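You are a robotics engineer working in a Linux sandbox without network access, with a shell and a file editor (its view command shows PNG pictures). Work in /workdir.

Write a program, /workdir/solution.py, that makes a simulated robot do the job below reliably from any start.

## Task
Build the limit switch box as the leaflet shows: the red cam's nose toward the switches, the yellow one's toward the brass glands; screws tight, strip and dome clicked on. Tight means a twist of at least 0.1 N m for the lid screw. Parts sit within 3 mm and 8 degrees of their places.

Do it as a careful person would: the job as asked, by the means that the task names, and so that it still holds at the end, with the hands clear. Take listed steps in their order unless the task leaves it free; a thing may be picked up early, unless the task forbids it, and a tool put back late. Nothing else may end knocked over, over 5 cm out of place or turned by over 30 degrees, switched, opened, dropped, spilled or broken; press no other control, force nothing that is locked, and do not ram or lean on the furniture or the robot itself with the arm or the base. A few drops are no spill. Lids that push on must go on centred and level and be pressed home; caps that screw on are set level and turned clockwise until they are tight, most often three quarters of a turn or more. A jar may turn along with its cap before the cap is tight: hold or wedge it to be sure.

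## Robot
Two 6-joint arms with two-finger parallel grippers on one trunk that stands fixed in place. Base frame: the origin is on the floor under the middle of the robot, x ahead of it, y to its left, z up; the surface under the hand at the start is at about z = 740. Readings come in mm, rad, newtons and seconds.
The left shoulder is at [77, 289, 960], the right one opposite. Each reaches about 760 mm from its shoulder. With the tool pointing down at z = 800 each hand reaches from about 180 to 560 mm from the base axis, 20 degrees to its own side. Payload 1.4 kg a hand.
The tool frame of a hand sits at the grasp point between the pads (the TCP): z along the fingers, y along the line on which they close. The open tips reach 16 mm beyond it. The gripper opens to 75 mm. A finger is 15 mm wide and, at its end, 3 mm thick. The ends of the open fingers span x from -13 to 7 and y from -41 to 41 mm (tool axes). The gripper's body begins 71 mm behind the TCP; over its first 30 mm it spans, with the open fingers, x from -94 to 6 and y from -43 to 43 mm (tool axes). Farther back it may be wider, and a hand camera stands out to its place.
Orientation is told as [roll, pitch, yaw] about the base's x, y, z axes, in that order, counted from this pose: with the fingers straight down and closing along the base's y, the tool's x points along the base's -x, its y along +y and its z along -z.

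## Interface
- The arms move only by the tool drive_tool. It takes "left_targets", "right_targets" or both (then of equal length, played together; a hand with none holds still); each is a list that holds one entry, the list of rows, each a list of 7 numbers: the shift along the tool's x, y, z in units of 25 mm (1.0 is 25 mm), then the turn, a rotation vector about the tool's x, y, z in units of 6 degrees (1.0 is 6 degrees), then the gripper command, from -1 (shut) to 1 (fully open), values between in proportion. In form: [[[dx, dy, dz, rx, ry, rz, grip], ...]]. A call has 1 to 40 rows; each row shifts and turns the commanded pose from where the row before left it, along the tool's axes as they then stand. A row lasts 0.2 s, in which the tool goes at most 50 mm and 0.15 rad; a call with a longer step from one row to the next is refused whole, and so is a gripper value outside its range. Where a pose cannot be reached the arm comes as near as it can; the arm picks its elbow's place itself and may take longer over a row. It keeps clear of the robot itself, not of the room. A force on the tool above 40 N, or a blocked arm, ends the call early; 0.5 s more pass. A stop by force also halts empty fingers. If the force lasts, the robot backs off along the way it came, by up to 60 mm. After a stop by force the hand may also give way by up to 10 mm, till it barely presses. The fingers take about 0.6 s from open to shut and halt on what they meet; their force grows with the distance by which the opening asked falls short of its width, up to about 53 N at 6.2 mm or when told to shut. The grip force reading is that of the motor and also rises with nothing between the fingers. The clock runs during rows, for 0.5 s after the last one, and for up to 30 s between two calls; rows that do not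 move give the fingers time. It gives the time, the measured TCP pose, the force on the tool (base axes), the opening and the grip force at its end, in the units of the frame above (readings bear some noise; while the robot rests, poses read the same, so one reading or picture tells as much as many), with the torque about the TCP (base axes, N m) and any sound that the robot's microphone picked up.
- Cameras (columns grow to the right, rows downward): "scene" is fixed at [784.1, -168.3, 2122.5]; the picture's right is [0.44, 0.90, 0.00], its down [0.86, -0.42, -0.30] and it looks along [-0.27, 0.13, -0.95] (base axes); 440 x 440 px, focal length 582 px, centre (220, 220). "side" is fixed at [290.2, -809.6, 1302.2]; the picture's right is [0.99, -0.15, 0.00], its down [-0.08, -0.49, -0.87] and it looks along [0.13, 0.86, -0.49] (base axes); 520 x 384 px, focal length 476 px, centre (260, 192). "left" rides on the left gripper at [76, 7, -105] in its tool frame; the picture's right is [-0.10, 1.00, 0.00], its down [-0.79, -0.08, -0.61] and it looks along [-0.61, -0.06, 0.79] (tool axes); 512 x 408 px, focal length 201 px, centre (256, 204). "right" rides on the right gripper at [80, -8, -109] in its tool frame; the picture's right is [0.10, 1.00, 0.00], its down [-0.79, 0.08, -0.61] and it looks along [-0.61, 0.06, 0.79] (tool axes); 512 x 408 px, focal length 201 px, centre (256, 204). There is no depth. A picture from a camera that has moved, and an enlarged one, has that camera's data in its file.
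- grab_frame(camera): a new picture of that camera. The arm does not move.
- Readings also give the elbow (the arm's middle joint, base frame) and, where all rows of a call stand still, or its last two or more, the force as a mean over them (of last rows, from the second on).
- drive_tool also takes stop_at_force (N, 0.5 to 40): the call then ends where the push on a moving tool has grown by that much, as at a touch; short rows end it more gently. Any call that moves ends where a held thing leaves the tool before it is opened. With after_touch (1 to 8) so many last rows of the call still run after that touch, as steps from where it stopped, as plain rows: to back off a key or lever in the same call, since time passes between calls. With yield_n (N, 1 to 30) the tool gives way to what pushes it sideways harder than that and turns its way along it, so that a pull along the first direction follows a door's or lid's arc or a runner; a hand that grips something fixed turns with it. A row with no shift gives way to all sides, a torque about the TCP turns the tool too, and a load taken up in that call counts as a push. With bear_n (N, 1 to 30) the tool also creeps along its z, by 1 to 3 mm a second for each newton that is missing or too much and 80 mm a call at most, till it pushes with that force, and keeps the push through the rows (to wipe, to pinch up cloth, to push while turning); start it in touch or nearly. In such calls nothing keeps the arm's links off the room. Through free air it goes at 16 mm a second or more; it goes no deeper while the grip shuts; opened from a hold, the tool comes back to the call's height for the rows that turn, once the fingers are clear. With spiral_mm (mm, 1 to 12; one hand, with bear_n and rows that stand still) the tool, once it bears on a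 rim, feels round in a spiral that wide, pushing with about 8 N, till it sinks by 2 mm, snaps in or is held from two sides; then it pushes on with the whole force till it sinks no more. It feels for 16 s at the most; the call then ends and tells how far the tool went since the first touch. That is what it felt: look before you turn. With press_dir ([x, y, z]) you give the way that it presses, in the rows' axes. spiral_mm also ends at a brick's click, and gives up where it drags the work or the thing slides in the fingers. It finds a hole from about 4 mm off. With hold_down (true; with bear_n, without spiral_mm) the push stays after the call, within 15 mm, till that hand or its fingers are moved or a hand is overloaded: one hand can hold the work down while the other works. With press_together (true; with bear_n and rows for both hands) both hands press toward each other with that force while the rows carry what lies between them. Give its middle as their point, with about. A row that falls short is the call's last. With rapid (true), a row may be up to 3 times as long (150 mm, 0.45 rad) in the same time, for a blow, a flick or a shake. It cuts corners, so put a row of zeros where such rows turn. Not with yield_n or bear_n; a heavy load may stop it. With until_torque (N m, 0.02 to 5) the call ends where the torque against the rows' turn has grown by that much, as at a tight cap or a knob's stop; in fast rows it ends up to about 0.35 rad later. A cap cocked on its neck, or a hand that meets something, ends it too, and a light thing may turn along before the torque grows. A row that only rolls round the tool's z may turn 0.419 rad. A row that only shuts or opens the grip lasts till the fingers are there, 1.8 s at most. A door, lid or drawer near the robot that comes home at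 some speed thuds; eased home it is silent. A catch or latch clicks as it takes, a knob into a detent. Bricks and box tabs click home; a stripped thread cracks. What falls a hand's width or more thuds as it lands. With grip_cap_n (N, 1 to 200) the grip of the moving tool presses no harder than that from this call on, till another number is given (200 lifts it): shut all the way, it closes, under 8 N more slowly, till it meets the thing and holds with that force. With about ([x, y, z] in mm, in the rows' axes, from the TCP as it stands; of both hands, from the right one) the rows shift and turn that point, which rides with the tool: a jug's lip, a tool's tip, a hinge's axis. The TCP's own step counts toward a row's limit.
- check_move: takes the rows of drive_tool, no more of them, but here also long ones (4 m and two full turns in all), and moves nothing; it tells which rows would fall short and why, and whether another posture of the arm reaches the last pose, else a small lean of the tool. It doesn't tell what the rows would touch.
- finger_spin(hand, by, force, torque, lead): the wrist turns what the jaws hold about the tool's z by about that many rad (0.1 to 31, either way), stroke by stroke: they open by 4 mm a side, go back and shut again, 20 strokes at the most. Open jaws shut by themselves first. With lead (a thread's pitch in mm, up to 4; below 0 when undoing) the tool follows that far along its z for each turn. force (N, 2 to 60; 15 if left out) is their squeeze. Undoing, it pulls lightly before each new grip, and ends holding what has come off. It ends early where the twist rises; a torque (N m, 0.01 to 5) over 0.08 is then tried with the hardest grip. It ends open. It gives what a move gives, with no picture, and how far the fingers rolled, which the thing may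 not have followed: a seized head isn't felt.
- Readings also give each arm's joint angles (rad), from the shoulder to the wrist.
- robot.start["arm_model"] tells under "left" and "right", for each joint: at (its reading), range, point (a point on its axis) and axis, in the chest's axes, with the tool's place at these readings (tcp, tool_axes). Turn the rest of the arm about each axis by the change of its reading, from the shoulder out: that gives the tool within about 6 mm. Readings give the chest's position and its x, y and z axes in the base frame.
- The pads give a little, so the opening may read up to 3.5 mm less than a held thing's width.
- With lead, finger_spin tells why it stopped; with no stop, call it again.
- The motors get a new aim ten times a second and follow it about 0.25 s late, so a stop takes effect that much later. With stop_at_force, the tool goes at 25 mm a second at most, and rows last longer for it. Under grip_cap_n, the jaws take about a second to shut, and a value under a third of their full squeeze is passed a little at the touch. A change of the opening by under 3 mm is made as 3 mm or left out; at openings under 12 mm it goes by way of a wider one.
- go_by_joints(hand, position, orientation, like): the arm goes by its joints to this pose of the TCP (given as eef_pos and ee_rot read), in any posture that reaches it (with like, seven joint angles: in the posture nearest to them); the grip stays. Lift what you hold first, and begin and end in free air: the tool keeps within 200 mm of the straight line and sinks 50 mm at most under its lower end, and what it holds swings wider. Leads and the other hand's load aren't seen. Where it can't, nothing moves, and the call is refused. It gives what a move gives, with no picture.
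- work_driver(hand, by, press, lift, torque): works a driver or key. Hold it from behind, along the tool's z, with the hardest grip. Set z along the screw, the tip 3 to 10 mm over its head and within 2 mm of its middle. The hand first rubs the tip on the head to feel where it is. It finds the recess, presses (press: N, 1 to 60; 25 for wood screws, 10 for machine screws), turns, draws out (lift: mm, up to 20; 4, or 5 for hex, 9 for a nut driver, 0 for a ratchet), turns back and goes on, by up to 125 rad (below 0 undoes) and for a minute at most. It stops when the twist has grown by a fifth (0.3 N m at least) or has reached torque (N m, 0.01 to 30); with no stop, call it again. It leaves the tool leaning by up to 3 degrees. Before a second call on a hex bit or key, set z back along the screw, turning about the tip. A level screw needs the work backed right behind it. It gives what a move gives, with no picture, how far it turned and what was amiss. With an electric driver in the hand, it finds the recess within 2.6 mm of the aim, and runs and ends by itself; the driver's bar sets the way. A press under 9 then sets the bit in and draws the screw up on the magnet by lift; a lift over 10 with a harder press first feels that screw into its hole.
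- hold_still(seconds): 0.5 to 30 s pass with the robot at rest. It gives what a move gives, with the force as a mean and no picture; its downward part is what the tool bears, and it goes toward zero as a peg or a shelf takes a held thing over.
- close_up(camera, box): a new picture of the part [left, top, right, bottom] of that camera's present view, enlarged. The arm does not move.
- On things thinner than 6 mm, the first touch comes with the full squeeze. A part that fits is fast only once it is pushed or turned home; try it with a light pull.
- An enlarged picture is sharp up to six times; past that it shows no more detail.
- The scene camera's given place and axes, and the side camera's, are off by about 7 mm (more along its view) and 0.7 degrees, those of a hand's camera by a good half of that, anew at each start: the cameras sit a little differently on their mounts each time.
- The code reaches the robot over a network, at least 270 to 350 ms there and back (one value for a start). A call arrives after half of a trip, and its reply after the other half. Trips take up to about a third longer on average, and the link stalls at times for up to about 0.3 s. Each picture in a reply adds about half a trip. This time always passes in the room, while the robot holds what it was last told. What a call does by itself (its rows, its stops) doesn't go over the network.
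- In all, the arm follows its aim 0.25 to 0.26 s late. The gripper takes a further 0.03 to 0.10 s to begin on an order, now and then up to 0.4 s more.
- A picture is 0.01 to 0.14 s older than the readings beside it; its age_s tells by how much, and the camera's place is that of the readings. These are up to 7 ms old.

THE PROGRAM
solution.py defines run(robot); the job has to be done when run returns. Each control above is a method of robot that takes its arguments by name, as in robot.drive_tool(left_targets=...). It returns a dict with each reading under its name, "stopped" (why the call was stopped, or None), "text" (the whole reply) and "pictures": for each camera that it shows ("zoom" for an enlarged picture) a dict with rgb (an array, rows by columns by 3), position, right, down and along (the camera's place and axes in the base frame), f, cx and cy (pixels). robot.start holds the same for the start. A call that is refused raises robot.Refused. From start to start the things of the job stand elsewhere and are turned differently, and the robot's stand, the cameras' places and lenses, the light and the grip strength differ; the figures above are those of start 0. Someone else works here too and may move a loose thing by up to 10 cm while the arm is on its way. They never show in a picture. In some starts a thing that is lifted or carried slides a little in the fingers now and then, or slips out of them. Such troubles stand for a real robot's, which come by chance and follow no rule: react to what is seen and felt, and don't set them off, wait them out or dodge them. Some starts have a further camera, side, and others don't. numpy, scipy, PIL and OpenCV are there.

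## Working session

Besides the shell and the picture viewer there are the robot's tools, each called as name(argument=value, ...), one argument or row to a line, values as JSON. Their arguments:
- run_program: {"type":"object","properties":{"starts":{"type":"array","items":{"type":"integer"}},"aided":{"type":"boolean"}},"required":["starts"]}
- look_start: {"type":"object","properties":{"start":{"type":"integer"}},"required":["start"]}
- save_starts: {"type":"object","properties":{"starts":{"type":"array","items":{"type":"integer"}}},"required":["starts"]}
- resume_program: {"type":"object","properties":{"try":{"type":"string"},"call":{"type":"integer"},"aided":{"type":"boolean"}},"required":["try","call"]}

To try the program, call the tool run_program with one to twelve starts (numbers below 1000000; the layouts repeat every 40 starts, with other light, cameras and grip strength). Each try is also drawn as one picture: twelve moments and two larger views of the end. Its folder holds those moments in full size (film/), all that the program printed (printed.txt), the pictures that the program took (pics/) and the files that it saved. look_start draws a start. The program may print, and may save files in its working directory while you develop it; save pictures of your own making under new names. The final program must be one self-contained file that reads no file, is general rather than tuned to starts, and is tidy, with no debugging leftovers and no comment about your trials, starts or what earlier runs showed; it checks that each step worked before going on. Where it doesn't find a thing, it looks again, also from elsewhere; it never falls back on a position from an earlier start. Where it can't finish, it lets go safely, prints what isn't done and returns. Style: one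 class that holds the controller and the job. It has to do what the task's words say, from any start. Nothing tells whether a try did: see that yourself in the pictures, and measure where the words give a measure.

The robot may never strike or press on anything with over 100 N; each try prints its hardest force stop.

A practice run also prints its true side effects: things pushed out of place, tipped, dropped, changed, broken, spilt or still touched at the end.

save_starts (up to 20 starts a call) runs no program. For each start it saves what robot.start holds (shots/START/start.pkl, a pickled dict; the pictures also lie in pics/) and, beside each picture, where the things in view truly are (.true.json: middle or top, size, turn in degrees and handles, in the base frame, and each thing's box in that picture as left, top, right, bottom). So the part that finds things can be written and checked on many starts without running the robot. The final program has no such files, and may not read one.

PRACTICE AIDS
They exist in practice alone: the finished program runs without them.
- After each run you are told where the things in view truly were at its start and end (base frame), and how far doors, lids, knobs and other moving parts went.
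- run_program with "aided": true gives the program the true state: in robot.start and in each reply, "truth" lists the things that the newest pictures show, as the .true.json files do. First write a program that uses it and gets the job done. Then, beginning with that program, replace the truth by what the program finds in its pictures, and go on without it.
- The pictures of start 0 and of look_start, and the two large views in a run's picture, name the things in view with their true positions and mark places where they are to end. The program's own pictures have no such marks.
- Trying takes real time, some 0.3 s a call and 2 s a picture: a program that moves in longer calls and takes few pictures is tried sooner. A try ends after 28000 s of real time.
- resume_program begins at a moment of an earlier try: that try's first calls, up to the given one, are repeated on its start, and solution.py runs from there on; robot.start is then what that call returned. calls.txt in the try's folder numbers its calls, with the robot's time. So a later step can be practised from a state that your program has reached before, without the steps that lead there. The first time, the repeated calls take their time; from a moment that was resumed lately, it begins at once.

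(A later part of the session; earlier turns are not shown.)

```bash
cd /workdir; cat src/c_search.py src/d_models.py src/d_steps.py
```

```text
# ---------------------------------------------------------------- searching a picture for a shape
# A colour is a range each of log(red / green), log(blue / green), and log brightness over the picture's median.

COLOURS = dict(table=((-0.07, 0.01), (-0.21, -0.11), (-0.7, 0.4)), plate=((-0.3, -0.14), (0.12, 0.33), (-1, 1)),
               blue=((-0.6, -0.15), (0.38, 1), (-2, 2)), red=((0.5, 3), (-0.3, 0.3), (-3, 3)),
               yellow=((-0.02, 0.35), (-3, -0.7), (-1, 2)), brass=((0.06, 0.3), (-0.8, -0.33), (-1, 1)),
               green=((-2, -0.35), (-0.9, -0.1), (-2, 2)), orange=((0.4, 1.2), (-2, -0.4), (-1, 1)),
               white=((-0.06, 0.06), (-0.07, 0.06), (0.2, 3)), grey=((-0.06, 0.04), (-0.06, 0.07), (-1, 1)),
               black=((-0.08, 0.06), (-0.05, 0.13), (-3, -0.35)), glass=((-0.14, -0.08), (-0.05, 0.05), (-0.3, 0.5)))


def looking_at(view, point, radius, scale):
    """The view as a camera aimed at the point would give it, with scale pixels to the mm there."""
    eye, axes = view['camera'][:3, 3], view['camera'][:3, :3]
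    R = swing(axes[:, 2], point - eye) @ axes
    f, half = scale * np.linalg.norm(point - eye), int(radius * scale)
    lens = lambda focal, c: np.array([[focal, 0, c[0]], [0, focal, c[1]], [0, 0, 1]])
    warp = lens(view['f'], view['centre']) @ axes.T @ R @ np.linalg.inv(lens(f, (half, half)))
    frame, flags = (2 * half + 1,) * 2, cv2.INTER_LINEAR | cv2.WARP_INVERSE_MAP
    rgb = cv2.GaussianBlur(view['rgb'], (0, 0), max(0.35 * view['f'] / f, 0.3))
    rgb = cv2.warpPerspective(rgb, warp, frame, flags=flags, borderMode=cv2.BORDER_REPLICATE)
    aimed = make_view(dict(rgb=rgb, f=f, cx=half + 0.5, cy=half + 0.5), pose(R, eye))
    shown = cv2.warpPerspective(np.ones(view['rgb'].shape[:2], np.float32), warp, frame, flags=flags)
    return dict(aimed, blockers=view['blockers'], tint=view['tint'], shown=shown)


def edge_maps(view):
    """For eight directions, how clearly an edge with that normal runs near each pixel."""
    grey = view['image'].mean(2, keepdims=True)
    layers = np.dstack([grey, 1.2 * (view['image'] - grey)])
    gx, gy = (cv2.Sobel(layers, cv2.CV_32F, *order) / 4 for order in ((1, 0), (0, 1)))
    xx, xy, yy = (gx * gx).sum(2), (gx * gy).sum(2), (gy * gy).sum(2)
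    maps = []
    for a in np.arange(8) * np.pi / 8:
        across = float(np.cos(a) ** 2) * xx + float(np.sin(2 * a)) * xy + float(np.sin(a) ** 2) * yy
        clear = np.maximum(across - 6 * (xx + yy - across), 0)
        near = cv2.blur(cv2.dilate(clear / (clear + 0.12 ** 2), np.ones((3, 3))), (3, 3)) * view['shown']
        maps.append(near - 0.6 * cv2.blur(near, (17, 17)))
    return maps


def likeness(view, colour):
    """How well each pixel has this colour, from 0 to 1."""
    if 'hues' not in view:
        red, green, blue = cv2.split(cv2.GaussianBlur(view['image'], (0, 0), 0.8))
        view['hues'] = red - green - view['tint'][0], blue - green - view['tint'][1], green - view['tint'][2]
    off = 0
    for hue, (low, high), soft in zip(view['hues'], COLOURS[colour], (0.03, 0.03, 0.08)):
        off = off + (np.maximum(np.maximum(low - hue, hue - high), 0) / (soft + 0.15 * min(abs(low), abs(high)))) ** 2
    return np.exp(-0.5 * off)


def search(model, guesses, view, reach, keep=5):
    """Slides the model at each guessed pose over the picture, up to reach mm; gives the best poses."""
    middle = model['point'].mean(0)
    radius = np.linalg.norm(model['point'] - middle, axis=1).max()
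    scale = 34 / radius
    centre = np.mean([apply(X, middle) for X in guesses], 0)
    aimed = looking_at(view, centre, reach + 1.7 * radius, scale)
    span, eye = int(reach * scale), view['camera'][:3, 3]
    colours, paint = np.unique(model['colour'], return_inverse=True)
    maps = np.array(edge_maps(aimed) + [likeness(aimed, colour) * aimed['shown'] for colour in colours], np.float32)
    windows = np.lib.stride_tricks.sliding_window_view(maps, (2 * span + 1,) * 2, (1, 2))
    found = []
    for X in guesses:
        index = visible_edges(model, X, aimed, 110)[0]
        if len(index) < 10:
            continue
        points = apply(X, model['point'][index])
        pixels = project(aimed, points)
        along = project(aimed, points + 0.1 * model['tangent'][index] @ X[:3, :3].T) - pixels
        layer = np.round(np.arctan2(along[:, 0], -along[:, 1]) * 8 / np.pi).astype(int) % 8
        spots = visible_spots(model, X, aimed, 40)
        pixels = np.vstack([pixels, project(aimed, apply(X, model['spot'][spots]))])
        u, v = np.clip(np.round(pixels).astype(int) - span, 0, windows.shape[1] - 1).T
        weight = np.r_[model['weight'][index] / model['weight'][index].sum(), np.full(len(spots), 0.4) / max(len(spots), 1)]
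        score = np.tensordot(weight.astype(np.float32), windows[np.r_[layer, 8 + paint[spots]], v, u], 1)
        shift = np.array(np.unravel_index(score.argmax(), score.shape))[::-1] - span
        here = apply(X, middle)
        there = eye + unit(rays(aimed, project(aimed, here) + shift)) * np.linalg.norm(here - eye)
        found.append((score.max(), pose(at=eye) @ pose(swing(here - eye, there - eye)) @ pose(at=-eye) @ X))
    best = []
    for _, X in sorted(found, key=lambda pair: -pair[0]):
        if all(np.abs(gap(X, Y) / ([0.15 * radius] * 3 + [0.25] * 3)).max() > 1 for Y in best):
            best.append(X)
            if len(best) == keep:
                break
    return best


def best_fit(model, guesses, views, reach, fine=0.2, prior=None, hops=8):
    """The best fit from several guesses. It is then jolted, in case it has caught on neighbouring edges."""
    def rough(X, far):
        X, score, H = fit_pose(model, X, views, far, 2.5 * fine, prior, 200)
        strain = gap(X, prior[0]) @ prior[1] @ gap(X, prior[0]) if prior else 0
        return X, score - 0.004 * strain, H

    X, score, H = max((rough(X, reach) for X in guesses), key=lambda fit: fit[1])
    dice = np.random.default_rng(0)
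    levers = np.r_[1, 1, 1, np.full(3, np.sqrt(np.var(model['point'], 0).sum()))]
    for hop in range(hops if score > 0 else 0):
        firm, ways = np.linalg.eigh(H / np.outer(levers, levers))
        jolt = ways @ (dice.normal(size=6) / np.sqrt(firm / firm[-1] + 0.04)) / levers * reach / 5
        X, score, H = max((X, score, H), rough(nudged(X, jolt), reach * 0.6), key=lambda fit: fit[1])
    return fit_pose(model, X, views, 5 * fine, fine, prior)


def visible_spots(model, X, view, limit=200):
    """Indices of the model's coloured spots that the view shows."""
    eye = apply(inverse(X), view['camera'][:3, 3])
    index = np.flatnonzero((unit(eye - model['spot']) * model['facing']).sum(1) > 0.2)
    index = index[in_frame(view, project(view, apply(X, model['spot'][index])))]
    index = index[::len(index) // (2 * limit) + 1]
    faces = np.vstack([model['faces'], apply(inverse(X), view['blockers'])])
    return index[~hidden(model['spot'][index], faces, eye)]


def colour_match(model, X, view):
    """The share of the model's visible spots that have their colour in the view."""
    index = visible_spots(model, X, view)
    u, v = np.round(project(view, apply(X, model['spot'][index]))).astype(int).T
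    colours = model['colour'][index]
    return sum(likeness(view, colour)[v, u][colours == colour].sum() for colour in set(colours)) / max(len(index), 1)


# ---------------------------------------------------------------- what things look like
# Each thing stands upright on z = 0 in its own frame. The base's frame has the shaft on its z axis,
# the pins toward -x and the glands toward -y.

def base_bodies():
    body = lambda z: (rect(62.1, 44.1, corner=12.3), z)
    lip = lambda z: (rect(57.5, 39.4, corner=8.4), z)
    hollow = lambda z: (rect(55, 36.9, corner=5.6), z)
    bodies = [prism(rect(70, 40, corner=5), 0.5, 3.5, weight=0.5),
              loft(body(31), body(47.6), lip(47.6), lip(51.3), (rect(55.3, 37.2, corner=7), 52.6),
                   hollow(52.6), hollow(35.7), colour='grey'),
              prism(rect(9.5, 15.8, -33), 35.7, 39), turned((9, 35.7), (9, 39.5), colour='brass'),
              loft((rect(4, 4), 39.5), (rect(4, 4), 109.2), (rect(2.83, 2.83), 113)),
              loft((rect(10.4, 28.3, 35), 35.7), (rect(10.4, 28.3, 35), 43.3), (rect(9, 26.3, 35), 43.3),
                   (rect(7.5, 24.5, 35), 42), (rect(7.5, 24.5, 35), 39))]
    for s in BOTH:
        bodies += [prism(rect(12.75, 11, s * 74.75, corner=5), 36, 47.06), mark(ring(2.86, s * 78), 47.06),
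                   turned((1.44, 39), (1.44, 68.5), (0.64, 70), x=-35, y=s * 9.5, n=12),
                   prism(ring(6.5, n=6)[:, ::-1][::-1], 44.1, 49.1, colour='brass', at=pose(rot_x(90), [s * 24, 0, 38.5]))]
    return bodies


def switch_bodies():
    return [prism(rect(8, 14, 2), 0.6, 9.4, colour='blue'),
            turned((2.24, 2.5), (2.24, 7.5), x=15.15, y=9, n=16, colour='grey'),
            prism(rect(1, 2, 11, -2), 3.2, 6.8, colour='red'),
            prism(np.array([(10, -12), (10.5, -12), (14.3, 7.2), (13.8, 7.2)]), 2.5, 7.5),
            *[prism(rect(2.5, 2.36, -8.5, y), 4.8, 5.2, colour='brass') for y in (-9, 0, 9)],
            *[mark(ring(1.85, 0, s * 9.5, 16), 5, at=pose(rot_x(turn), [0, 0, 5])) for s in BOTH for turn in (0, 180)]]


def spacer_bodies():
    return [loft((rect(5.4, 13.4), 0), (rect(6, 14), 0.6), (rect(6, 14), 5.4), (rect(5.4, 13.4), 6), colour='white'),
            *[mark(ring(2.86, 0, s * 9.5, 16), 3, at=pose(rot_x(turn), [0, 0, 3]), weight=2.0)
              for s in BOTH for turn in (0, 180)]]


CAM_RAYS = np.array([rot_z(turn)[:2, 0] for turn in (-37.7, -14.1, 0, 14.1, 37.7, *np.linspace(45, 315, 25))])
CAM_RIM = CAM_RAYS * np.r_[11.5, 16.5, 17.2, 16.5, np.full(26, 11.5)][:, None]


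def cam_bodies(colour):
    """The square hole has its wider mouth below."""
    square, inset = CAM_RAYS / np.abs(CAM_RAYS).max(1, keepdims=True), CAM_RIM - 0.6 * CAM_RAYS
    return [loft((4.35 * square, 8), (4.35 * square, 1), (5.3 * square, 0), (inset, 0), (CAM_RIM, 0.6), (CAM_RIM, 15.4),
                 (inset, 16), (4.72 * square, 16), (4.35 * square, 15.6), (4.35 * square, 8), colour=colour)]


def strip_bodies():
    places = 8 * (np.arange(6) - 2.5)
    return [loft((rect(6, 23), 0), (rect(7, 24), 1), (rect(7, 24), 14.8), (rect(6, 23), 16), colour='green'),
            *[mark(ring(2.39, 0, y, 16), 16.05, 'grey') for y in places],
            *[mark(rect(2.4, 2, -9.55, y), 7, 'black', at=pose(rot_z(turn) @ rot_y(90))) for y in places for turn in (0, 180)]]


def lid_bodies():
    bodies = [prism(rect(62.2, 44.2, corner=12.6), 0, 40.5, colour='black'),
              turned((28, 43), (27, 53), n=48), turned((21.8, 53), (21.8, 56), (21, 57), (20, 57), (20, 53.1), n=48),
              mark(ring(6), 53.1), mark(rect(28.3, 10, 0, 21), 44.5, 'white', at=pose(rot_x(90)), weight=2.0)]
    for s in BOTH:
        bodies += [prism(rect(13.8, 11, s * 73.8, corner=5.2), 0.3, 5.15), mark(ring(3, s * 78), 5.15, weight=2.0)]
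    return bodies


def screw_bodies():
    return [turned((1.9, 0), (2.93, 1.5), (2.93, 15), (5.42, 15), (5.42, 17.9), (4.36, 19.05), colour='grey'),
            mark(ring(2.9, n=16), 19.05, weight=0.5)]


def drum_bodies():
    arc = ring(1, n=48)[np.arange(-6, 7)]
    return [turned((19, 0.3), (19, 22), n=48, colour='yellow'), mark(rect(17, 3.45), 24.1, 'black', weight=2.0),
            *[prism(s * np.r_[19.15 * arc, 18 * arc[::-1]], 4.8, 20.6, colour='red') for s in BOTH]]


def dome_bodies():
    return [turned((24.5, 0), (24.5, 2.5), n=48) | dict(clear=True),
            turned((24.45, 2.5), (24.4, 27.1), n=48, colour='glass') | dict(clear=True)]


def driver_bodies():
    """The tip is at z = 0, and the bar that sets its way lies along x."""
    end = [(5.2, 0.06), (3, 0.8), (0.8, 3), (0, 6)]
    levels = [(inset, 112 + z) for inset, z in end] + [(inset, 220 - z) for inset, z in end[::-1]]
    return [loft(*[(rect(21 - inset, 21 - inset, corner=6 - inset), z) for inset, z in levels], colour='orange'),
            turned((1, -0.4), (3, 6), (3, 12), n=16, weight=5.0), turned((3, 12), (3, 24), (3.3, 26), (3.3, 86), n=16),
            turned((6.2, 86), (14.5, 94), (14.5, 112)), prism(rect(31, 4), 98.5, 107, weight=0.0),
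            *[mark(rect(13, 32, 0, 158), 21, 'black', at=pose(rot_z(turn) @ rot_x(90))) for turn in (0, 180)]]


def stand_bodies():
    return [prism(rect(35, 52.7), 0, 70, colour='plate'), mark(ring(5.5), 70, weight=3.0)]


def plate_bodies(half_x, half_y):
    return [prism(rect(half_x, half_y, corner=5), 0, 8, colour='plate'),
            *[mark(ring(3.7, a * (half_x - 7), b * (half_y - 7), 12), 9.5, weight=2.0) for a in BOTH for b in BOTH]]


def finger_bodies(opening):
    """The two fingers in the tool's frame."""
    levels = [(-72, 5.1, 4.8, 21.9, -43.3), (-33.4, 5.9, 1.8, 7.4, -10.2), (-7.6, 6.5, 0, 2.4, 15), (-6.6, 5.5, 0, 2, 16)]
    return [loft(*[(rect((front - back) / 2, (outer - inner) / 2, (front + back) / 2, s * (opening + outer + inner) / 2), z)
                   for back, front, inner, outer, z in levels]) for s in BOTH]


UPRIGHT = np.eye(3)


def grip(centre, width, headings=(90,), rise=0, cost=0.0):
    """Ways to pinch a part: the point between the pads, the line on which they close, its width there, and a cost."""
    return [(np.array(centre, float), rot_z(turn) @ rot_y(-rise) @ [1, 0, 0], width, cost) for turn in headings]


def cam_grips():
    grips = grip((2, 0, 8), 16, [0], 90, 1)
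    for turn, z in itertools.product((90, 76, -76, 63, -63, 24, -24, 0), (8, 12, 4)):
        line = rot_z(turn)[:, 0]
        nose = max((CAM_RIM @ line[:2]).max() - 11.5, 0)
        grips += grip(line * nose / 2 + z * UP, round(23 + nose), [turn], cost=0.15 * nose + 0.05 * abs(z - 8))
    return grips


def spins(count):
    return [pose(rot_z(360 * k / count)) for k in range(count)]


def kind(colour, bodies, spacing, blocks, rests=(UPRIGHT,), twins=spins(1), grips=(), squeeze=30, weight=0.0,
         likes=(), telling=None, least=0.7):
    """What is known of a kind of thing.

    rests are the ways it may lie, the usual one first; twins are the poses in which it is the same as
    it is; squeeze is the force to hold it with. likes are the turns after which it looks much the same,
    unless seen along the telling axis; least is the quality that a fit must have to be believed.
    """
    return dict(colour=colour, bodies=bodies, spacing=spacing, blocks=np.array(blocks, float), rests=rests,
                twins=np.array(twins), grips=list(grips), squeeze=squeeze, weight=weight,
                likes=[UPRIGHT, *likes], telling=telling, least=least)


def flips(height, twins):
    return twins + [twin @ pose(rot_x(180), height * UP) for twin in twins]


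ALL_ROUND = range(0, 180, 15)
PLATES = ('rib plate', 'tube plate')
STOOD, IN_STAND = 'driver in its stand', pose(at=6 * UP)
RIBS, TUBES = (-40, 15, 70), (35, 75)
KINDS = {
    'base': kind('grey', base_bodies(), 1.5, [
        block(70, 44, 0, 36, corner=5), block(4, 4, 36, 113), block(10.4, 28.3, 36, 43.3, 35),
        *[part for s in BOTH for part in (block(3.5, 40, 36, 52.6, s * 58.5), block(58, 3.5, 36, 52.6, 0, s * 40.5),
                                          block(13, 11, 36, 47, s * 74.5, corner=5), post(1.5, 36, 70, -35, s * 9.5),
                                          block(7, 4, 31, 46, s * 24, -46))]],
        grips=grip((0, 0, 98), 8, [0, 90]), squeeze=200, weight=11.7, least=0.6),
    'leaflet': kind('white', [prism(rect(153, 209, 153), -3, 0, colour='white', at=pose(rot_y(-59), 1.5 * UP))], 5,
                    [block(104 - 0.3 * z, 214, 0, z + 20, 96 + 0.3 * z) for z in range(0, 260, 20)]),
    'driver': kind('orange', driver_bodies(), 0.8, [block(21, 21, 112, 220, corner=6), block(31, 14.5, 86, 112, corner=14),
                                                    post(3.3, 0, 86)], twins=spins(2), squeeze=200, weight=3.3, least=0.65),
    'stand': kind('plate', stand_bodies(), 1.5, [block(35, 53, 0, 70)], twins=spins(2), least=0.6),
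    STOOD: kind('orange', [placed(body, IN_STAND) for body in driver_bodies()] + stand_bodies(), 2.5,
                [block(37, 55, 0, 72), block(31, 26, 0, 232, corner=12)], twins=spins(2), least=0.6),
    'rib plate': kind('plate', plate_bodies(82.5, 107) + [prism(rect(13, 5, -50, y), 8, 14, weight=3.0) for y in RIBS], 2.5,
                      [block(82.5, 107, 0, 8, corner=5), *[block(13, 5, 8, 14, -50, y) for y in RIBS]]),
    'tube plate': kind('plate', plate_bodies(110, 106) + [body for y in TUBES for body in (
        turned((6.5, 8), (6.5, 25), x=-70, y=y, n=16, weight=4.0), mark(ring(3.3, -70, y, 12), 25, weight=6.0))], 2.5,
                       [block(110, 106, 0, 8, corner=5), *[post(7, 8, 26, -70, y) for y in TUBES]]),
    'lid': kind('black', lid_bodies(), 1.5,
                [block(62.2, 44.2, 0, 43, corner=12.6), block(87.6, 11, 0, 5.2, corner=5), post(27.5, 43, 53), post(21.8, 53, 57)],
                grips=grip((0, 0, 48.5), 55, ALL_ROUND), squeeze=200, weight=3.2, likes=[rot_z(180)], telling=(0, 1, 0)),
    'drum': kind('yellow', drum_bodies(), 0.8, [post(19, 0, 24)], [UPRIGHT, rot_x(180), rot_x(90), rot_y(90)], spins(2),
                 grip((0, 0, 13), 38, ALL_ROUND)),
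    'dome': kind('glass', dome_bodies(), 0.8, [post(24.5, 0, 30)], [UPRIGHT, rot_x(90)], spins(24),
                 grip((0, 0, 15), 49), squeeze=20, likes=[rot_z(k) @ rot_x(18) for k in (0, 120, 240)], least=0.65),
    **{f'{colour} cam': kind(colour, cam_bodies(colour), 0.6, [post(11.5, 0, 16), block(9, 6, 0, 16, 8.2, corner=4)],
                             [UPRIGHT, rot_x(90) @ rot_z(-24)], grips=cam_grips(), likes=[rot_x(180)])
       for colour in ('red', 'yellow')},
    'strip': kind('green', strip_bodies(), 0.6, [block(7, 24, 0, 16)], [UPRIGHT, rot_y(90), rot_x(180)], spins(2),
                  grip((0, 0, 10.5), 14, [0]) + grip((0, 0, 10.5), 48) + grip((0, 0, 8), 48),
                  likes=[rot_y(turn) for turn in (90, 180, 270)]),
    'switch': kind('blue', switch_bodies(), 0.5, [block(8, 14, 0, 10, 2), block(14, 11.5, 2.5, 7.5, 3.3)],
                   [UPRIGHT, rot_x(180), rot_x(90), rot_x(-90)],
                   grips=grip((1, 0, 5), 28) + grip((1, 0, 7.5), 28, cost=0.5) + grip((5, 0, 5.5), 28, cost=0.5)
                   + grip((-2, 0, 5.5), 28, cost=0.5) + grip((2, 0, 5), 10, [0], 90, 1)),
    'spacer': kind('white', spacer_bodies(), 0.5, [block(6, 14, 0, 6)], [UPRIGHT, rot_y(90), rot_x(90)], flips(6, spins(2)),
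                   [way for z in (3.7, 2.3) for way in grip((0, 0, z), 28) + grip((0, 0, z), 12, [0], cost=1)]),
    'screw': kind('grey', screw_bodies(), 0.35, [post(2.9, 0, 15), post(5.5, 15, 19)], [rot_y(78), rot_x(180)], spins(24),
                  grip((0, 0, 16.5), 11) + grip((0, 0, 8), 5.8, cost=1), squeeze=200, least=0.65),
}


@functools.cache
def model_of(name):
    model = shape(KINDS[name]['bodies'], KINDS[name]['spacing'])
    middle = (model['point'].min(0) + model['point'].max(0)) / 2
    radius, spacing = np.linalg.norm(model['point'] - middle, axis=1).max(), KINDS[name]['spacing']
    return dict(model, middle=middle, radius=radius, spacing=spacing, fine=max(0.2, 0.25 * spacing))


@functools.cache
def fingers_at(opening):
    return shape(finger_bodies(opening), 0.7)


@functools.lru_cache(2)
def box_model(parts):
    """The base with these parts on it, each told by its kind and the 16 numbers of its seat."""
    bodies = [placed(body, np.reshape(seat, (4, 4))) for name, *seat in parts for body in KINDS[name]['bodies']]
    return shape(KINDS['base']['bodies'] + bodies, 1.2)


# ---------------------------------------------------------------- the leaflet

def stage(kind_, at, turn=0, entry=0, clear=0, click=False):
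    """A part's seat in the base's frame. entry is how far above it the part first meets its guides,
    clear is how far above it the part is free of the box."""
    return dict(kind=kind_, seat=pose(rot_z(turn), at), entry=entry, clear=max(entry, clear), click=click)


STEPS = {
    'lower switch': stage('switch', (-35, 0, 40), entry=30),
    'spacer': stage('spacer', (-35, 0, 50), entry=20),
    'upper switch': stage('switch', (-35, 0, 56), entry=14),
    'red cam': stage('red cam', (0, 0, 40), 180, entry=73),
    'yellow cam': stage('yellow cam', (0, 0, 56), -90, entry=57),
    'strip': stage('strip', (35, 0, 39.8), entry=4.2, clear=13, click=True),
    'lid': stage('lid', (0, 0, 48), entry=21, clear=65),
    'first screw': stage('screw', (78, 0, 44), entry=9.6, clear=25),
    'second screw': stage('screw', (-78, 0, 44), entry=9.6, clear=25),
    'drum': stage('drum', (0, 0, 101.5), entry=11.5),
    'dome': stage('dome', (0, 0, 101), entry=24.5, click=True),
}
SCREWS = ('first screw', 'second screw')
INSIDE = tuple(STEPS)[:6]   # what the lid covers
THREAD = 5.5                # how far a screw sinks from its seat till it is tight
HEAD, RECESS = 16.5, 15.8   # the middle of its head and the bottom of its recess, from its tip
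PINCH = 1.5                 # the squeeze in mm with which it can still be swung in the fingers
LID_TOP = 91.0
SWING = np.array([(-20, 25.9, 112), (0, 29.9, 112), (15, 33.8, 110), (30, 37.8, 107), (45, 40.7, 104), (60, 42.8, 101),
                  (78, 43.9, 96.7)])    # a screw that leans so far against the lid's boss has its head at this radius and height
TRIES = 7                   # of one step, before the job is given up
```

```bash
cd /workdir; cat src/e_space.py src/e_tfind.py
```

```text
# ---------------------------------------------------------------- keeping clear
# An obstacle is a pose and its blocks. What moves is a set of balls: rows of centre and radius.

WIDE = 75.0     # the gripper's full opening
FAR = 40.0      # clearances are told up to this
MARGIN = 20.0   # the clearance kept on longer moves
HOVER = 72.0    # how far above a part on the table such a move ends
REGRIP = 4.0    # the cost of putting a part down to take it anew
PAD_POINTS = [(0, 6), (0, 4), (0, 2), (3, 4), (3.5, 2.5), (-3, 4)]     # across the pad, and from its end
PARKED = np.array([1.1, 0.1, 1.45, 1.4, 0, 0])
ANYTHING = np.array([block(400, 900, 700, 1020, x=830), block(400, 900, 700, 880, x=500)])
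LOW_THINGS = np.array([block(400, 900, 700, 788, x=500), *[block(200, 200, 700, 870, 890, s * 640) for s in BOTH]])
TRUNK = np.array([block(125, 440, 785, 855, x=38), post(50, 855, 1700, x=-35),
                  *[post(55, 855, 1010, 60, s * 289) for s in BOTH]])


def distance(blocks, points):
    """Signed distance from each point to the nearest of the blocks."""
    def beyond(a, b):
        return np.hypot(np.maximum(a, 0), np.maximum(b, 0)) + np.minimum(np.maximum(a, b), 0)

    d = np.abs(points[..., None, :] - blocks[:, :3]) - blocks[:, 3:6]
    return beyond(beyond(d[..., 0], d[..., 1]) - blocks[:, 6], d[..., 2]).min(-1)


def bounds(blocks):
    half = blocks[:, 3:6] + blocks[:, 6:] * [1, 1, 0]
    return (blocks[:, :3] - half).min(0), (blocks[:, :3] + half).max(0)


def clearance(balls, obstacles, floor=TABLE):
    """For each set of balls, the least gap to the floor and the obstacles."""
    centres, radii = balls[..., :3], balls[..., 3]
    room = np.minimum((centres[..., 2] - radii).min(1) - floor, FAR)
    low_end, high_end = centres - radii[..., None] - FAR, centres + radii[..., None] + FAR
    for X, blocks in obstacles:
        low, high = bounds(blocks)
        middle, half = apply(X, (low + high) / 2), np.abs(X[:3, :3]) @ (high - low) / 2
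        sets, which = np.nonzero(low_end[..., 2] < middle[2] + half[2])
        near = ((low_end[sets, which] < middle + half) & (high_end[sets, which] > middle - half)).all(1)
        sets, which = sets[near], which[near]
        np.minimum.at(room, sets, distance(blocks, apply(inverse(X), centres[sets, which])) - radii[sets, which])
    return room


def between(balls, others):
    """For each set of balls, the least gap to the other balls."""
    apart = np.linalg.norm(balls[..., :, None, :3] - others[..., None, :, :3], axis=-1)
    return (apart - balls[..., :, None, 3] - others[..., None, :, 3]).min((-1, -2))


def carried(X, balls):
    """Balls that ride on each of the poses X."""
    centres = balls[:, :3] @ np.swapaxes(X[..., :3, :3], -1, -2) + X[..., None, :3, 3]
    return np.concatenate([centres, np.broadcast_to(balls[:, 3:], centres.shape[:-1] + (1,))], -1)


def filling(blocks):
    """Balls that roughly fill the blocks."""
    balls = []
    for row in blocks:
        half = row[3:6] + row[6] * np.array([1, 1, 0])
        radius = np.clip(half.min(), 4, 16)
        steps = [np.linspace(-h, h, int(np.ceil(h / radius)) + 1) for h in np.maximum(half - radius, 0)]
        centres = np.stack(np.meshgrid(*steps), -1).reshape(-1, 3) + row[:3]
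        balls.append(np.c_[centres, np.full(len(centres), radius)])
    return np.vstack(balls)


GRIPPER = np.array([*[(x, y, -82, 17) for x in (-80, -56, -32, -8) for y in (-30, 0, 30)],
                    (-87, 0, -100, 28), (20, 0, -122, 18), (50, 0, -120, 18), (85, 0, -115, 32),
                    *[(-44, 0, z, 38) for z in (-110, -140, -170)]], float)


@functools.lru_cache(64)
def hand_balls(opening):
    """The hand in the tool's frame; the last ones are the gripper's body and the camera."""
    balls = []
    for z, back, inner, outer, count in [(14.8, -7.8, 0, 2.4, 4), (11, -11, 0, 3.2, 5), (6, -16, 0.4, 4.2, 5),
                                         (0, -22, 1, 5.4, 6), (-8, -32, 1.6, 7.4, 7), (-18, -44, 1, 12, 5),
                                         (-30, -60, 1, 18, 5), (-45, -94, 2, 25, 5), (-60, -94, 0, 26, 5)]:
        radius = (outer - inner) / 2
        balls += [(x, s * (opening + outer + inner) / 2, z, radius)
                  for x in np.linspace(back + radius, 6.5 - radius, count) for s in BOTH]
    return np.vstack([balls, GRIPPER])


@functools.cache
def holds(name):
    """The ways to hold a kind of part: the tool's poses in the part's frame, the part's width there, and a cost."""
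    ways = []
    for centre, line, width, cost in KINDS[name]['grips']:
        across = unit(cross(line, UP if abs(line[2]) < 0.9 else np.array([1.0, 0, 0])))
        for side, turn, (aside, depth) in itertools.product(BOTH, range(0, 360, 15), PAD_POINTS):
            along = rot(line * np.radians(turn)) @ across
            R = np.c_[cross(side * line, along), side * line, along]
            ways.append((pose(R, centre - R @ [aside, 0, 16 - depth]), width,
                         cost + 0.07 * (6 - depth) ** 2 + 0.02 * aside ** 2))
    tools, widths, costs = (np.array(column) for column in zip(*ways))
    balls = np.array([carried(tool, hand_balls(width + 3)) for tool, width in zip(tools, widths)])
    fits = clearance(balls, [(np.eye(4), KINDS[name]['blocks'])], -np.inf) > 0.2
    return tools[fits], widths[fits], costs[fits]


def driver_hold(tilt):
    """The tool's pose on the driver's sides, tilted from its axis so that the camera is on the side of the tip."""
    R = rot_y(tilt) @ rot_x(180)
    return pose(R, np.interp(tilt, [30, 40, 50, 55], [150, 144, 132, 129]) * UP - 8 * R[:, 2])


def leaning(G):
    """By how many degrees a screw at G in the tool's frame points away from the camera's side."""
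    return np.degrees(np.arctan2(G[..., 0, 2], -G[..., 2, 2]))


def leant(G, lean):
    """A screw's pose G, swung about its head to this lean."""
    head = pose(at=apply(G, HEAD * UP))
    return head @ pose(axis_turns(1, np.radians(leaning(G) - lean))) @ inverse(head) @ G


def way_out(tools):
    """The way that is nearest to straight up for each tool, with the fingers moving in their own plane."""
    return unit(UP - tools[..., 2:3, 1] * tools[..., :3, 1])


def drawn_back(tool, by, name):
    """The tool drawn back from a thing: upward, but endwise from the driver, which stands higher than the fingers."""
    return shifted(tool, by * (-1.4 * tool[:3, 2] if name == 'driver' else way_out(tool)))


def link_balls(arm, q):
    """Tool poses for the true joint angles q, and balls round upper arm, forearm and wrist."""
    X, chain = forward(arm, q)
    shoulder, elbow, pitch, wrist = np.moveaxis(chain, -2, 0)
    motor = (axis_turns(2, q[..., 0]) @ axis_turns(1, q[..., 1:4].sum(-1) - np.pi))[..., :, 0]
    forearm = (axis_turns(2, q[..., 0]) @ axis_turns(1, q[..., 1:3].sum(-1)))[..., :, 2] * arm['fore'] * np.cos(arm['bend'])
    centres = [shoulder + t * (elbow - shoulder) for t in (0.5, 0.75, 1)]
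    centres += [pitch - t * forearm for t in (1, 0.75, 0.5, 0.25, 0)] + [wrist + 35 * motor, wrist + 70 * motor]
    radii = np.broadcast_to(np.array([45, 45, 55, 45, 42, 40, 40, 50, 45, 45])[:, None], q.shape[:-1] + (10, 1))
    return X, np.concatenate([np.stack(centres, -2), radii], -1)


def shortest_way(nodes, length, is_free):
    """The shortest chain of free straight steps from the first node to the second, or None."""
    cost, checked = length(nodes[:, None] - nodes) + 20, set()
    for _ in range(150):
        before = dijkstra(cost, indices=0, return_predecessors=True)[1]
        if before[1] < 0:
            break
        way = [1]
        while way[-1]:
            way.append(before[way[-1]])
        for a, b in zip(way, way[1:]):
            if (a, b) not in checked and not is_free(nodes[a], nodes[b]):
                cost[a, b] = cost[b, a] = np.inf
                break
            checked.add((a, b))
        else:
            return nodes[way[::-1]]
    return None


# ---------------------------------------------------------------- finding things on the table

SMALL = 50.0     # things of a lesser radius may lie any way up
BOX_FITS = 0.35  # the share of its edges that a fit of the box must find


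def table_tint(view):
    """How far this camera's picture of the table is off the table's usual colour."""
    red, green, blue = view['image'].reshape(-1, 3).T
    off = np.c_[red - green, blue - green] - np.mean(COLOURS['table'][:2], 1)
    tint = np.zeros(2)
    for spread_ in (0.1, 0.06, 0.04):
        weight = np.exp(-0.5 * (((off - tint) / [spread_, 1.5 * spread_]) ** 2).sum(1)) * (green > np.median(green) - 0.3)
        tint = weight @ off / (weight.sum() + 1e-3 * len(weight))
    return tint


def resting(name, R, place):
    """The pose of a thing that lies on the table turned by R, with its middle over this place."""
    model = model_of(name)
    return pose(R, [*(place - R @ model['middle'])[:2], TABLE - (model['point'] @ R[2]).min()])


def leads(name, view, centre, reach):
    """Places within reach of the centre where the view shows a patch of this kind's colour and size."""
    model, colour = model_of(name), KINDS[name]['colour']
    spots = apply(resting(name, KINDS[name]['rests'][0], centre), model['spot'][model['colour'] == colour])
    extent = np.sqrt(np.var(spots, 0).sum())
    pitch = extent / 5
    steps = np.arange(-reach - 3 * extent, reach + 3 * extent, pitch)
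    grid = np.stack(np.broadcast_arrays(*np.meshgrid(centre[0] + steps, centre[1] + steps), spots[:, 2].mean() + 6), -1)
    blur = 0.4 * pitch * view['f'] / np.linalg.norm(centre - view['camera'][:3, 3])

    def level(like):
        return cv2.remap(cv2.GaussianBlur(like, (0, 0), blur), project(view, grid).astype(np.float32), None, cv2.INTER_LINEAR)

    like = level(likeness(view, colour))
    heat = cv2.GaussianBlur(like, (0, 0), 2.5) - 0.8 * cv2.GaussianBlur(like, (0, 0), 7)
    if model['radius'] < SMALL:
        band = np.abs(np.hypot(*np.mgrid[-12:13, -12:13]) - 10) < 2
        ground = level(np.maximum(likeness(view, 'table'), likeness(view, 'plate')))
        heat *= cv2.filter2D(ground, -1, band / band.sum()) ** 3
    peak = (heat == cv2.dilate(heat, np.ones((9, 9)))) & (heat > 0.04) & (np.abs(grid - centre)[..., :2].max(-1) < reach)
    return list(zip(heat[peak], grid[peak]))


def judge(name, X, views):
    """How well a pose fits the views.

    First its quality, about 1 for a good fit: the share of its edges and colours that are found.
    Then its evidence, for choosing between poses of one thing: how much of the pictures it explains.
    """
    model, marks = model_of(name), []
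    for view in views:
        match = match_edges(model, X, view, 3 * model['fine'], 250)
        if match:
            points = apply(X, model['point'][match['index']])
            found = edge_errors(match, points, 1.5 * model['fine'])[3]
            along = model['tangent'][match['index']] @ X[:3, :3].T
            length = match['weight'] * np.linalg.norm(cross(along, unit(points - view['camera'][:3, 3])), axis=1)
            length *= model['spacing'] * match['stride'] / (10 * model['radius'])
            shown = in_sight(view, apply(X, model['point'][::len(model['point']) // 60])).mean()
            colours = 0.3 * colour_match(model, X, view)
            marks.append((found @ length / length.sum() + colours, (found - 0.4) @ length + colours * shown, shown))
    if not marks:
        return 0.0, -1.0
    quality, evidence, shown = np.array(marks).T
    return quality @ shown / (shown.sum() + 1e-6) * min(1.0, 0.4 + shown.max()), evidence.sum() / len(views)


def recognise(name, view, place, reach):
    """The best fit in one view of a thing that lies about this place: its evidence and pose."""
    model, best = model_of(name), (-1.0, None)
    small = model['radius'] < SMALL
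    for number, rest in enumerate(KINDS[name]['rests']):
        round_ = len(KINDS[name]['twins']) > 4 and abs(rest[2, 2]) > 0.99
        guesses = [resting(name, rot_z(turn) @ rest, place) for turn in range(0, 1 if round_ else 360, 15 if small else 10)]
        level = apply(guesses[0], model['middle'])[2]
        for X in search(model, guesses, view, reach, 3 if small else 6):
            R = rot_z(heading(X @ pose(rest.T))) @ rest
            X = resting(name, R, on_level(view, project(view, apply(X, model['middle'])), level))
            prior = X, firmness([30, 30, 6], [12, 12, 30] if small else [2, 2, 20])
            X = fit_pose(model, X, [view], 0.2 * model['radius'], 2 * model['fine'], prior, 150)[0]
            best = max(best, (judge(name, X, [view])[1] - 0.04 * (number > 0), X), key=lambda fit: fit[0])
    return best


def sweep(name, views, taken):
    """Finds a large flat thing that stands about square to the robot: its colour ends at its outline."""
    rim, pitch = shape(KINDS[name]['bodies'][:1], 20)['point'], 8
    inward = 14 * unit(rim.mean(0) - rim)
    grid = np.stack(np.meshgrid(np.arange(100.0, 1050, pitch), np.arange(-750.0, 750, pitch), TABLE), -1)[:, :, 0]
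    likes = [cv2.GaussianBlur(likeness(view, KINDS[name]['colour']), (0, 0), 2) - 0.5 for view in views]
    free = ~taken(grid.reshape(-1, 3) + 4 * UP).reshape(grid.shape[:2])

    @functools.cache
    def mosaic(height):
        seen = np.array([cv2.remap(like, project(view, grid + height * UP).astype(np.float32), None, cv2.INTER_LINEAR)
                         for like, view in zip(likes, views)])
        return seen.sum(0) / np.maximum((seen != 0).sum(0), 1)

    def total(points):
        return sum(np.roll(mosaic(10 * round(z / 10)), (-round(y / pitch), -round(x / pitch)), (0, 1)) for x, y, z in points)

    turns = [rot_z(turn) for turn in range(-24, 25, 4)]
    scores = np.array([(total((rim + inward) @ R.T) - total((rim - inward) @ R.T)) * free for R in turns]) / len(rim)
    turn, row, column = np.unravel_index(scores.argmax(), scores.shape)
    X = pose(turns[turn], grid[row, column])
    return scores.max(), fit_pose(model_of(name), X, views, 12, 2, (X, firmness([10, 10, 1], [0.3, 0.3, 3])), 150)[0]


def track(model, X, firm, view, reach):
    """Finds a thing anew in a view, within reach mm of where it was. Returns its pose, score and firmness."""
    guesses = [X] + search(model, [X], view, reach, 1)
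    X, score, H = best_fit(model, guesses, [view], min(reach, 0.2 * model['radius']), model['fine'], (X, firm), 4)
    return X, score, firm + H / 4


def swung_screw(G, view):
    """A screw's pose G in the fingers, swung about its head till it fits the view."""
    model, tool = model_of('screw'), view['tool']

    def fit(X):
        X = fit_pose(model, X, [view], 2, model['fine'], (X, firmness([1, 0.5, 1], [2, 4, 2], tool[:3, :3], HEAD * X[:3, 2])))[0]
        lean = leaning(inverse(tool) @ X)
        return sum(judge('screw', X, [view])) - min(0.01 * abs(lean - leaning(G)), 0.1), lean

    return leant(G, max(fit(tool @ leant(G, leaning(G) + turn)) for turn in range(-119, 120, 7))[1])


def identify(name, X, views):
    """Which way a thing lies, about where X puts it. Returns the quality, pose and firmness of the best fit."""
    model, fits = model_of(name), []
    place, about_middle = apply(X, model['middle']), pose(at=model['middle'])
    guesses = [X] + [recognise(name, view, place, 0.5 * model['radius'] + 8)[1] for view in views]
    guesses = [Y @ about_middle @ pose(turn) @ inverse(about_middle)
               for Y in guesses if Y is not None for turn in KINDS[name]['likes']]
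    for number, Y in enumerate(guesses):
        if all(size(gap(Y @ twin, earlier), 40) > 8 for earlier in guesses[:number] for twin in KINDS[name]['twins']):
            firm, marks = firmness(6, 15), []
            for view in (*views, views[0]):
                Y, _, firm = track(model, Y, loosened(firm, 1.5, 0.7), view, 9)
                marks.append(judge(name, Y, [view]))
            quality, evidence = np.array(marks[1:]).T
            fits.append((evidence.mean() - 0.03 * (Y[2, 2] < 0.7), quality.min(), Y, firm))
    return max(fits, key=lambda fit: fit[0])[1:]
```

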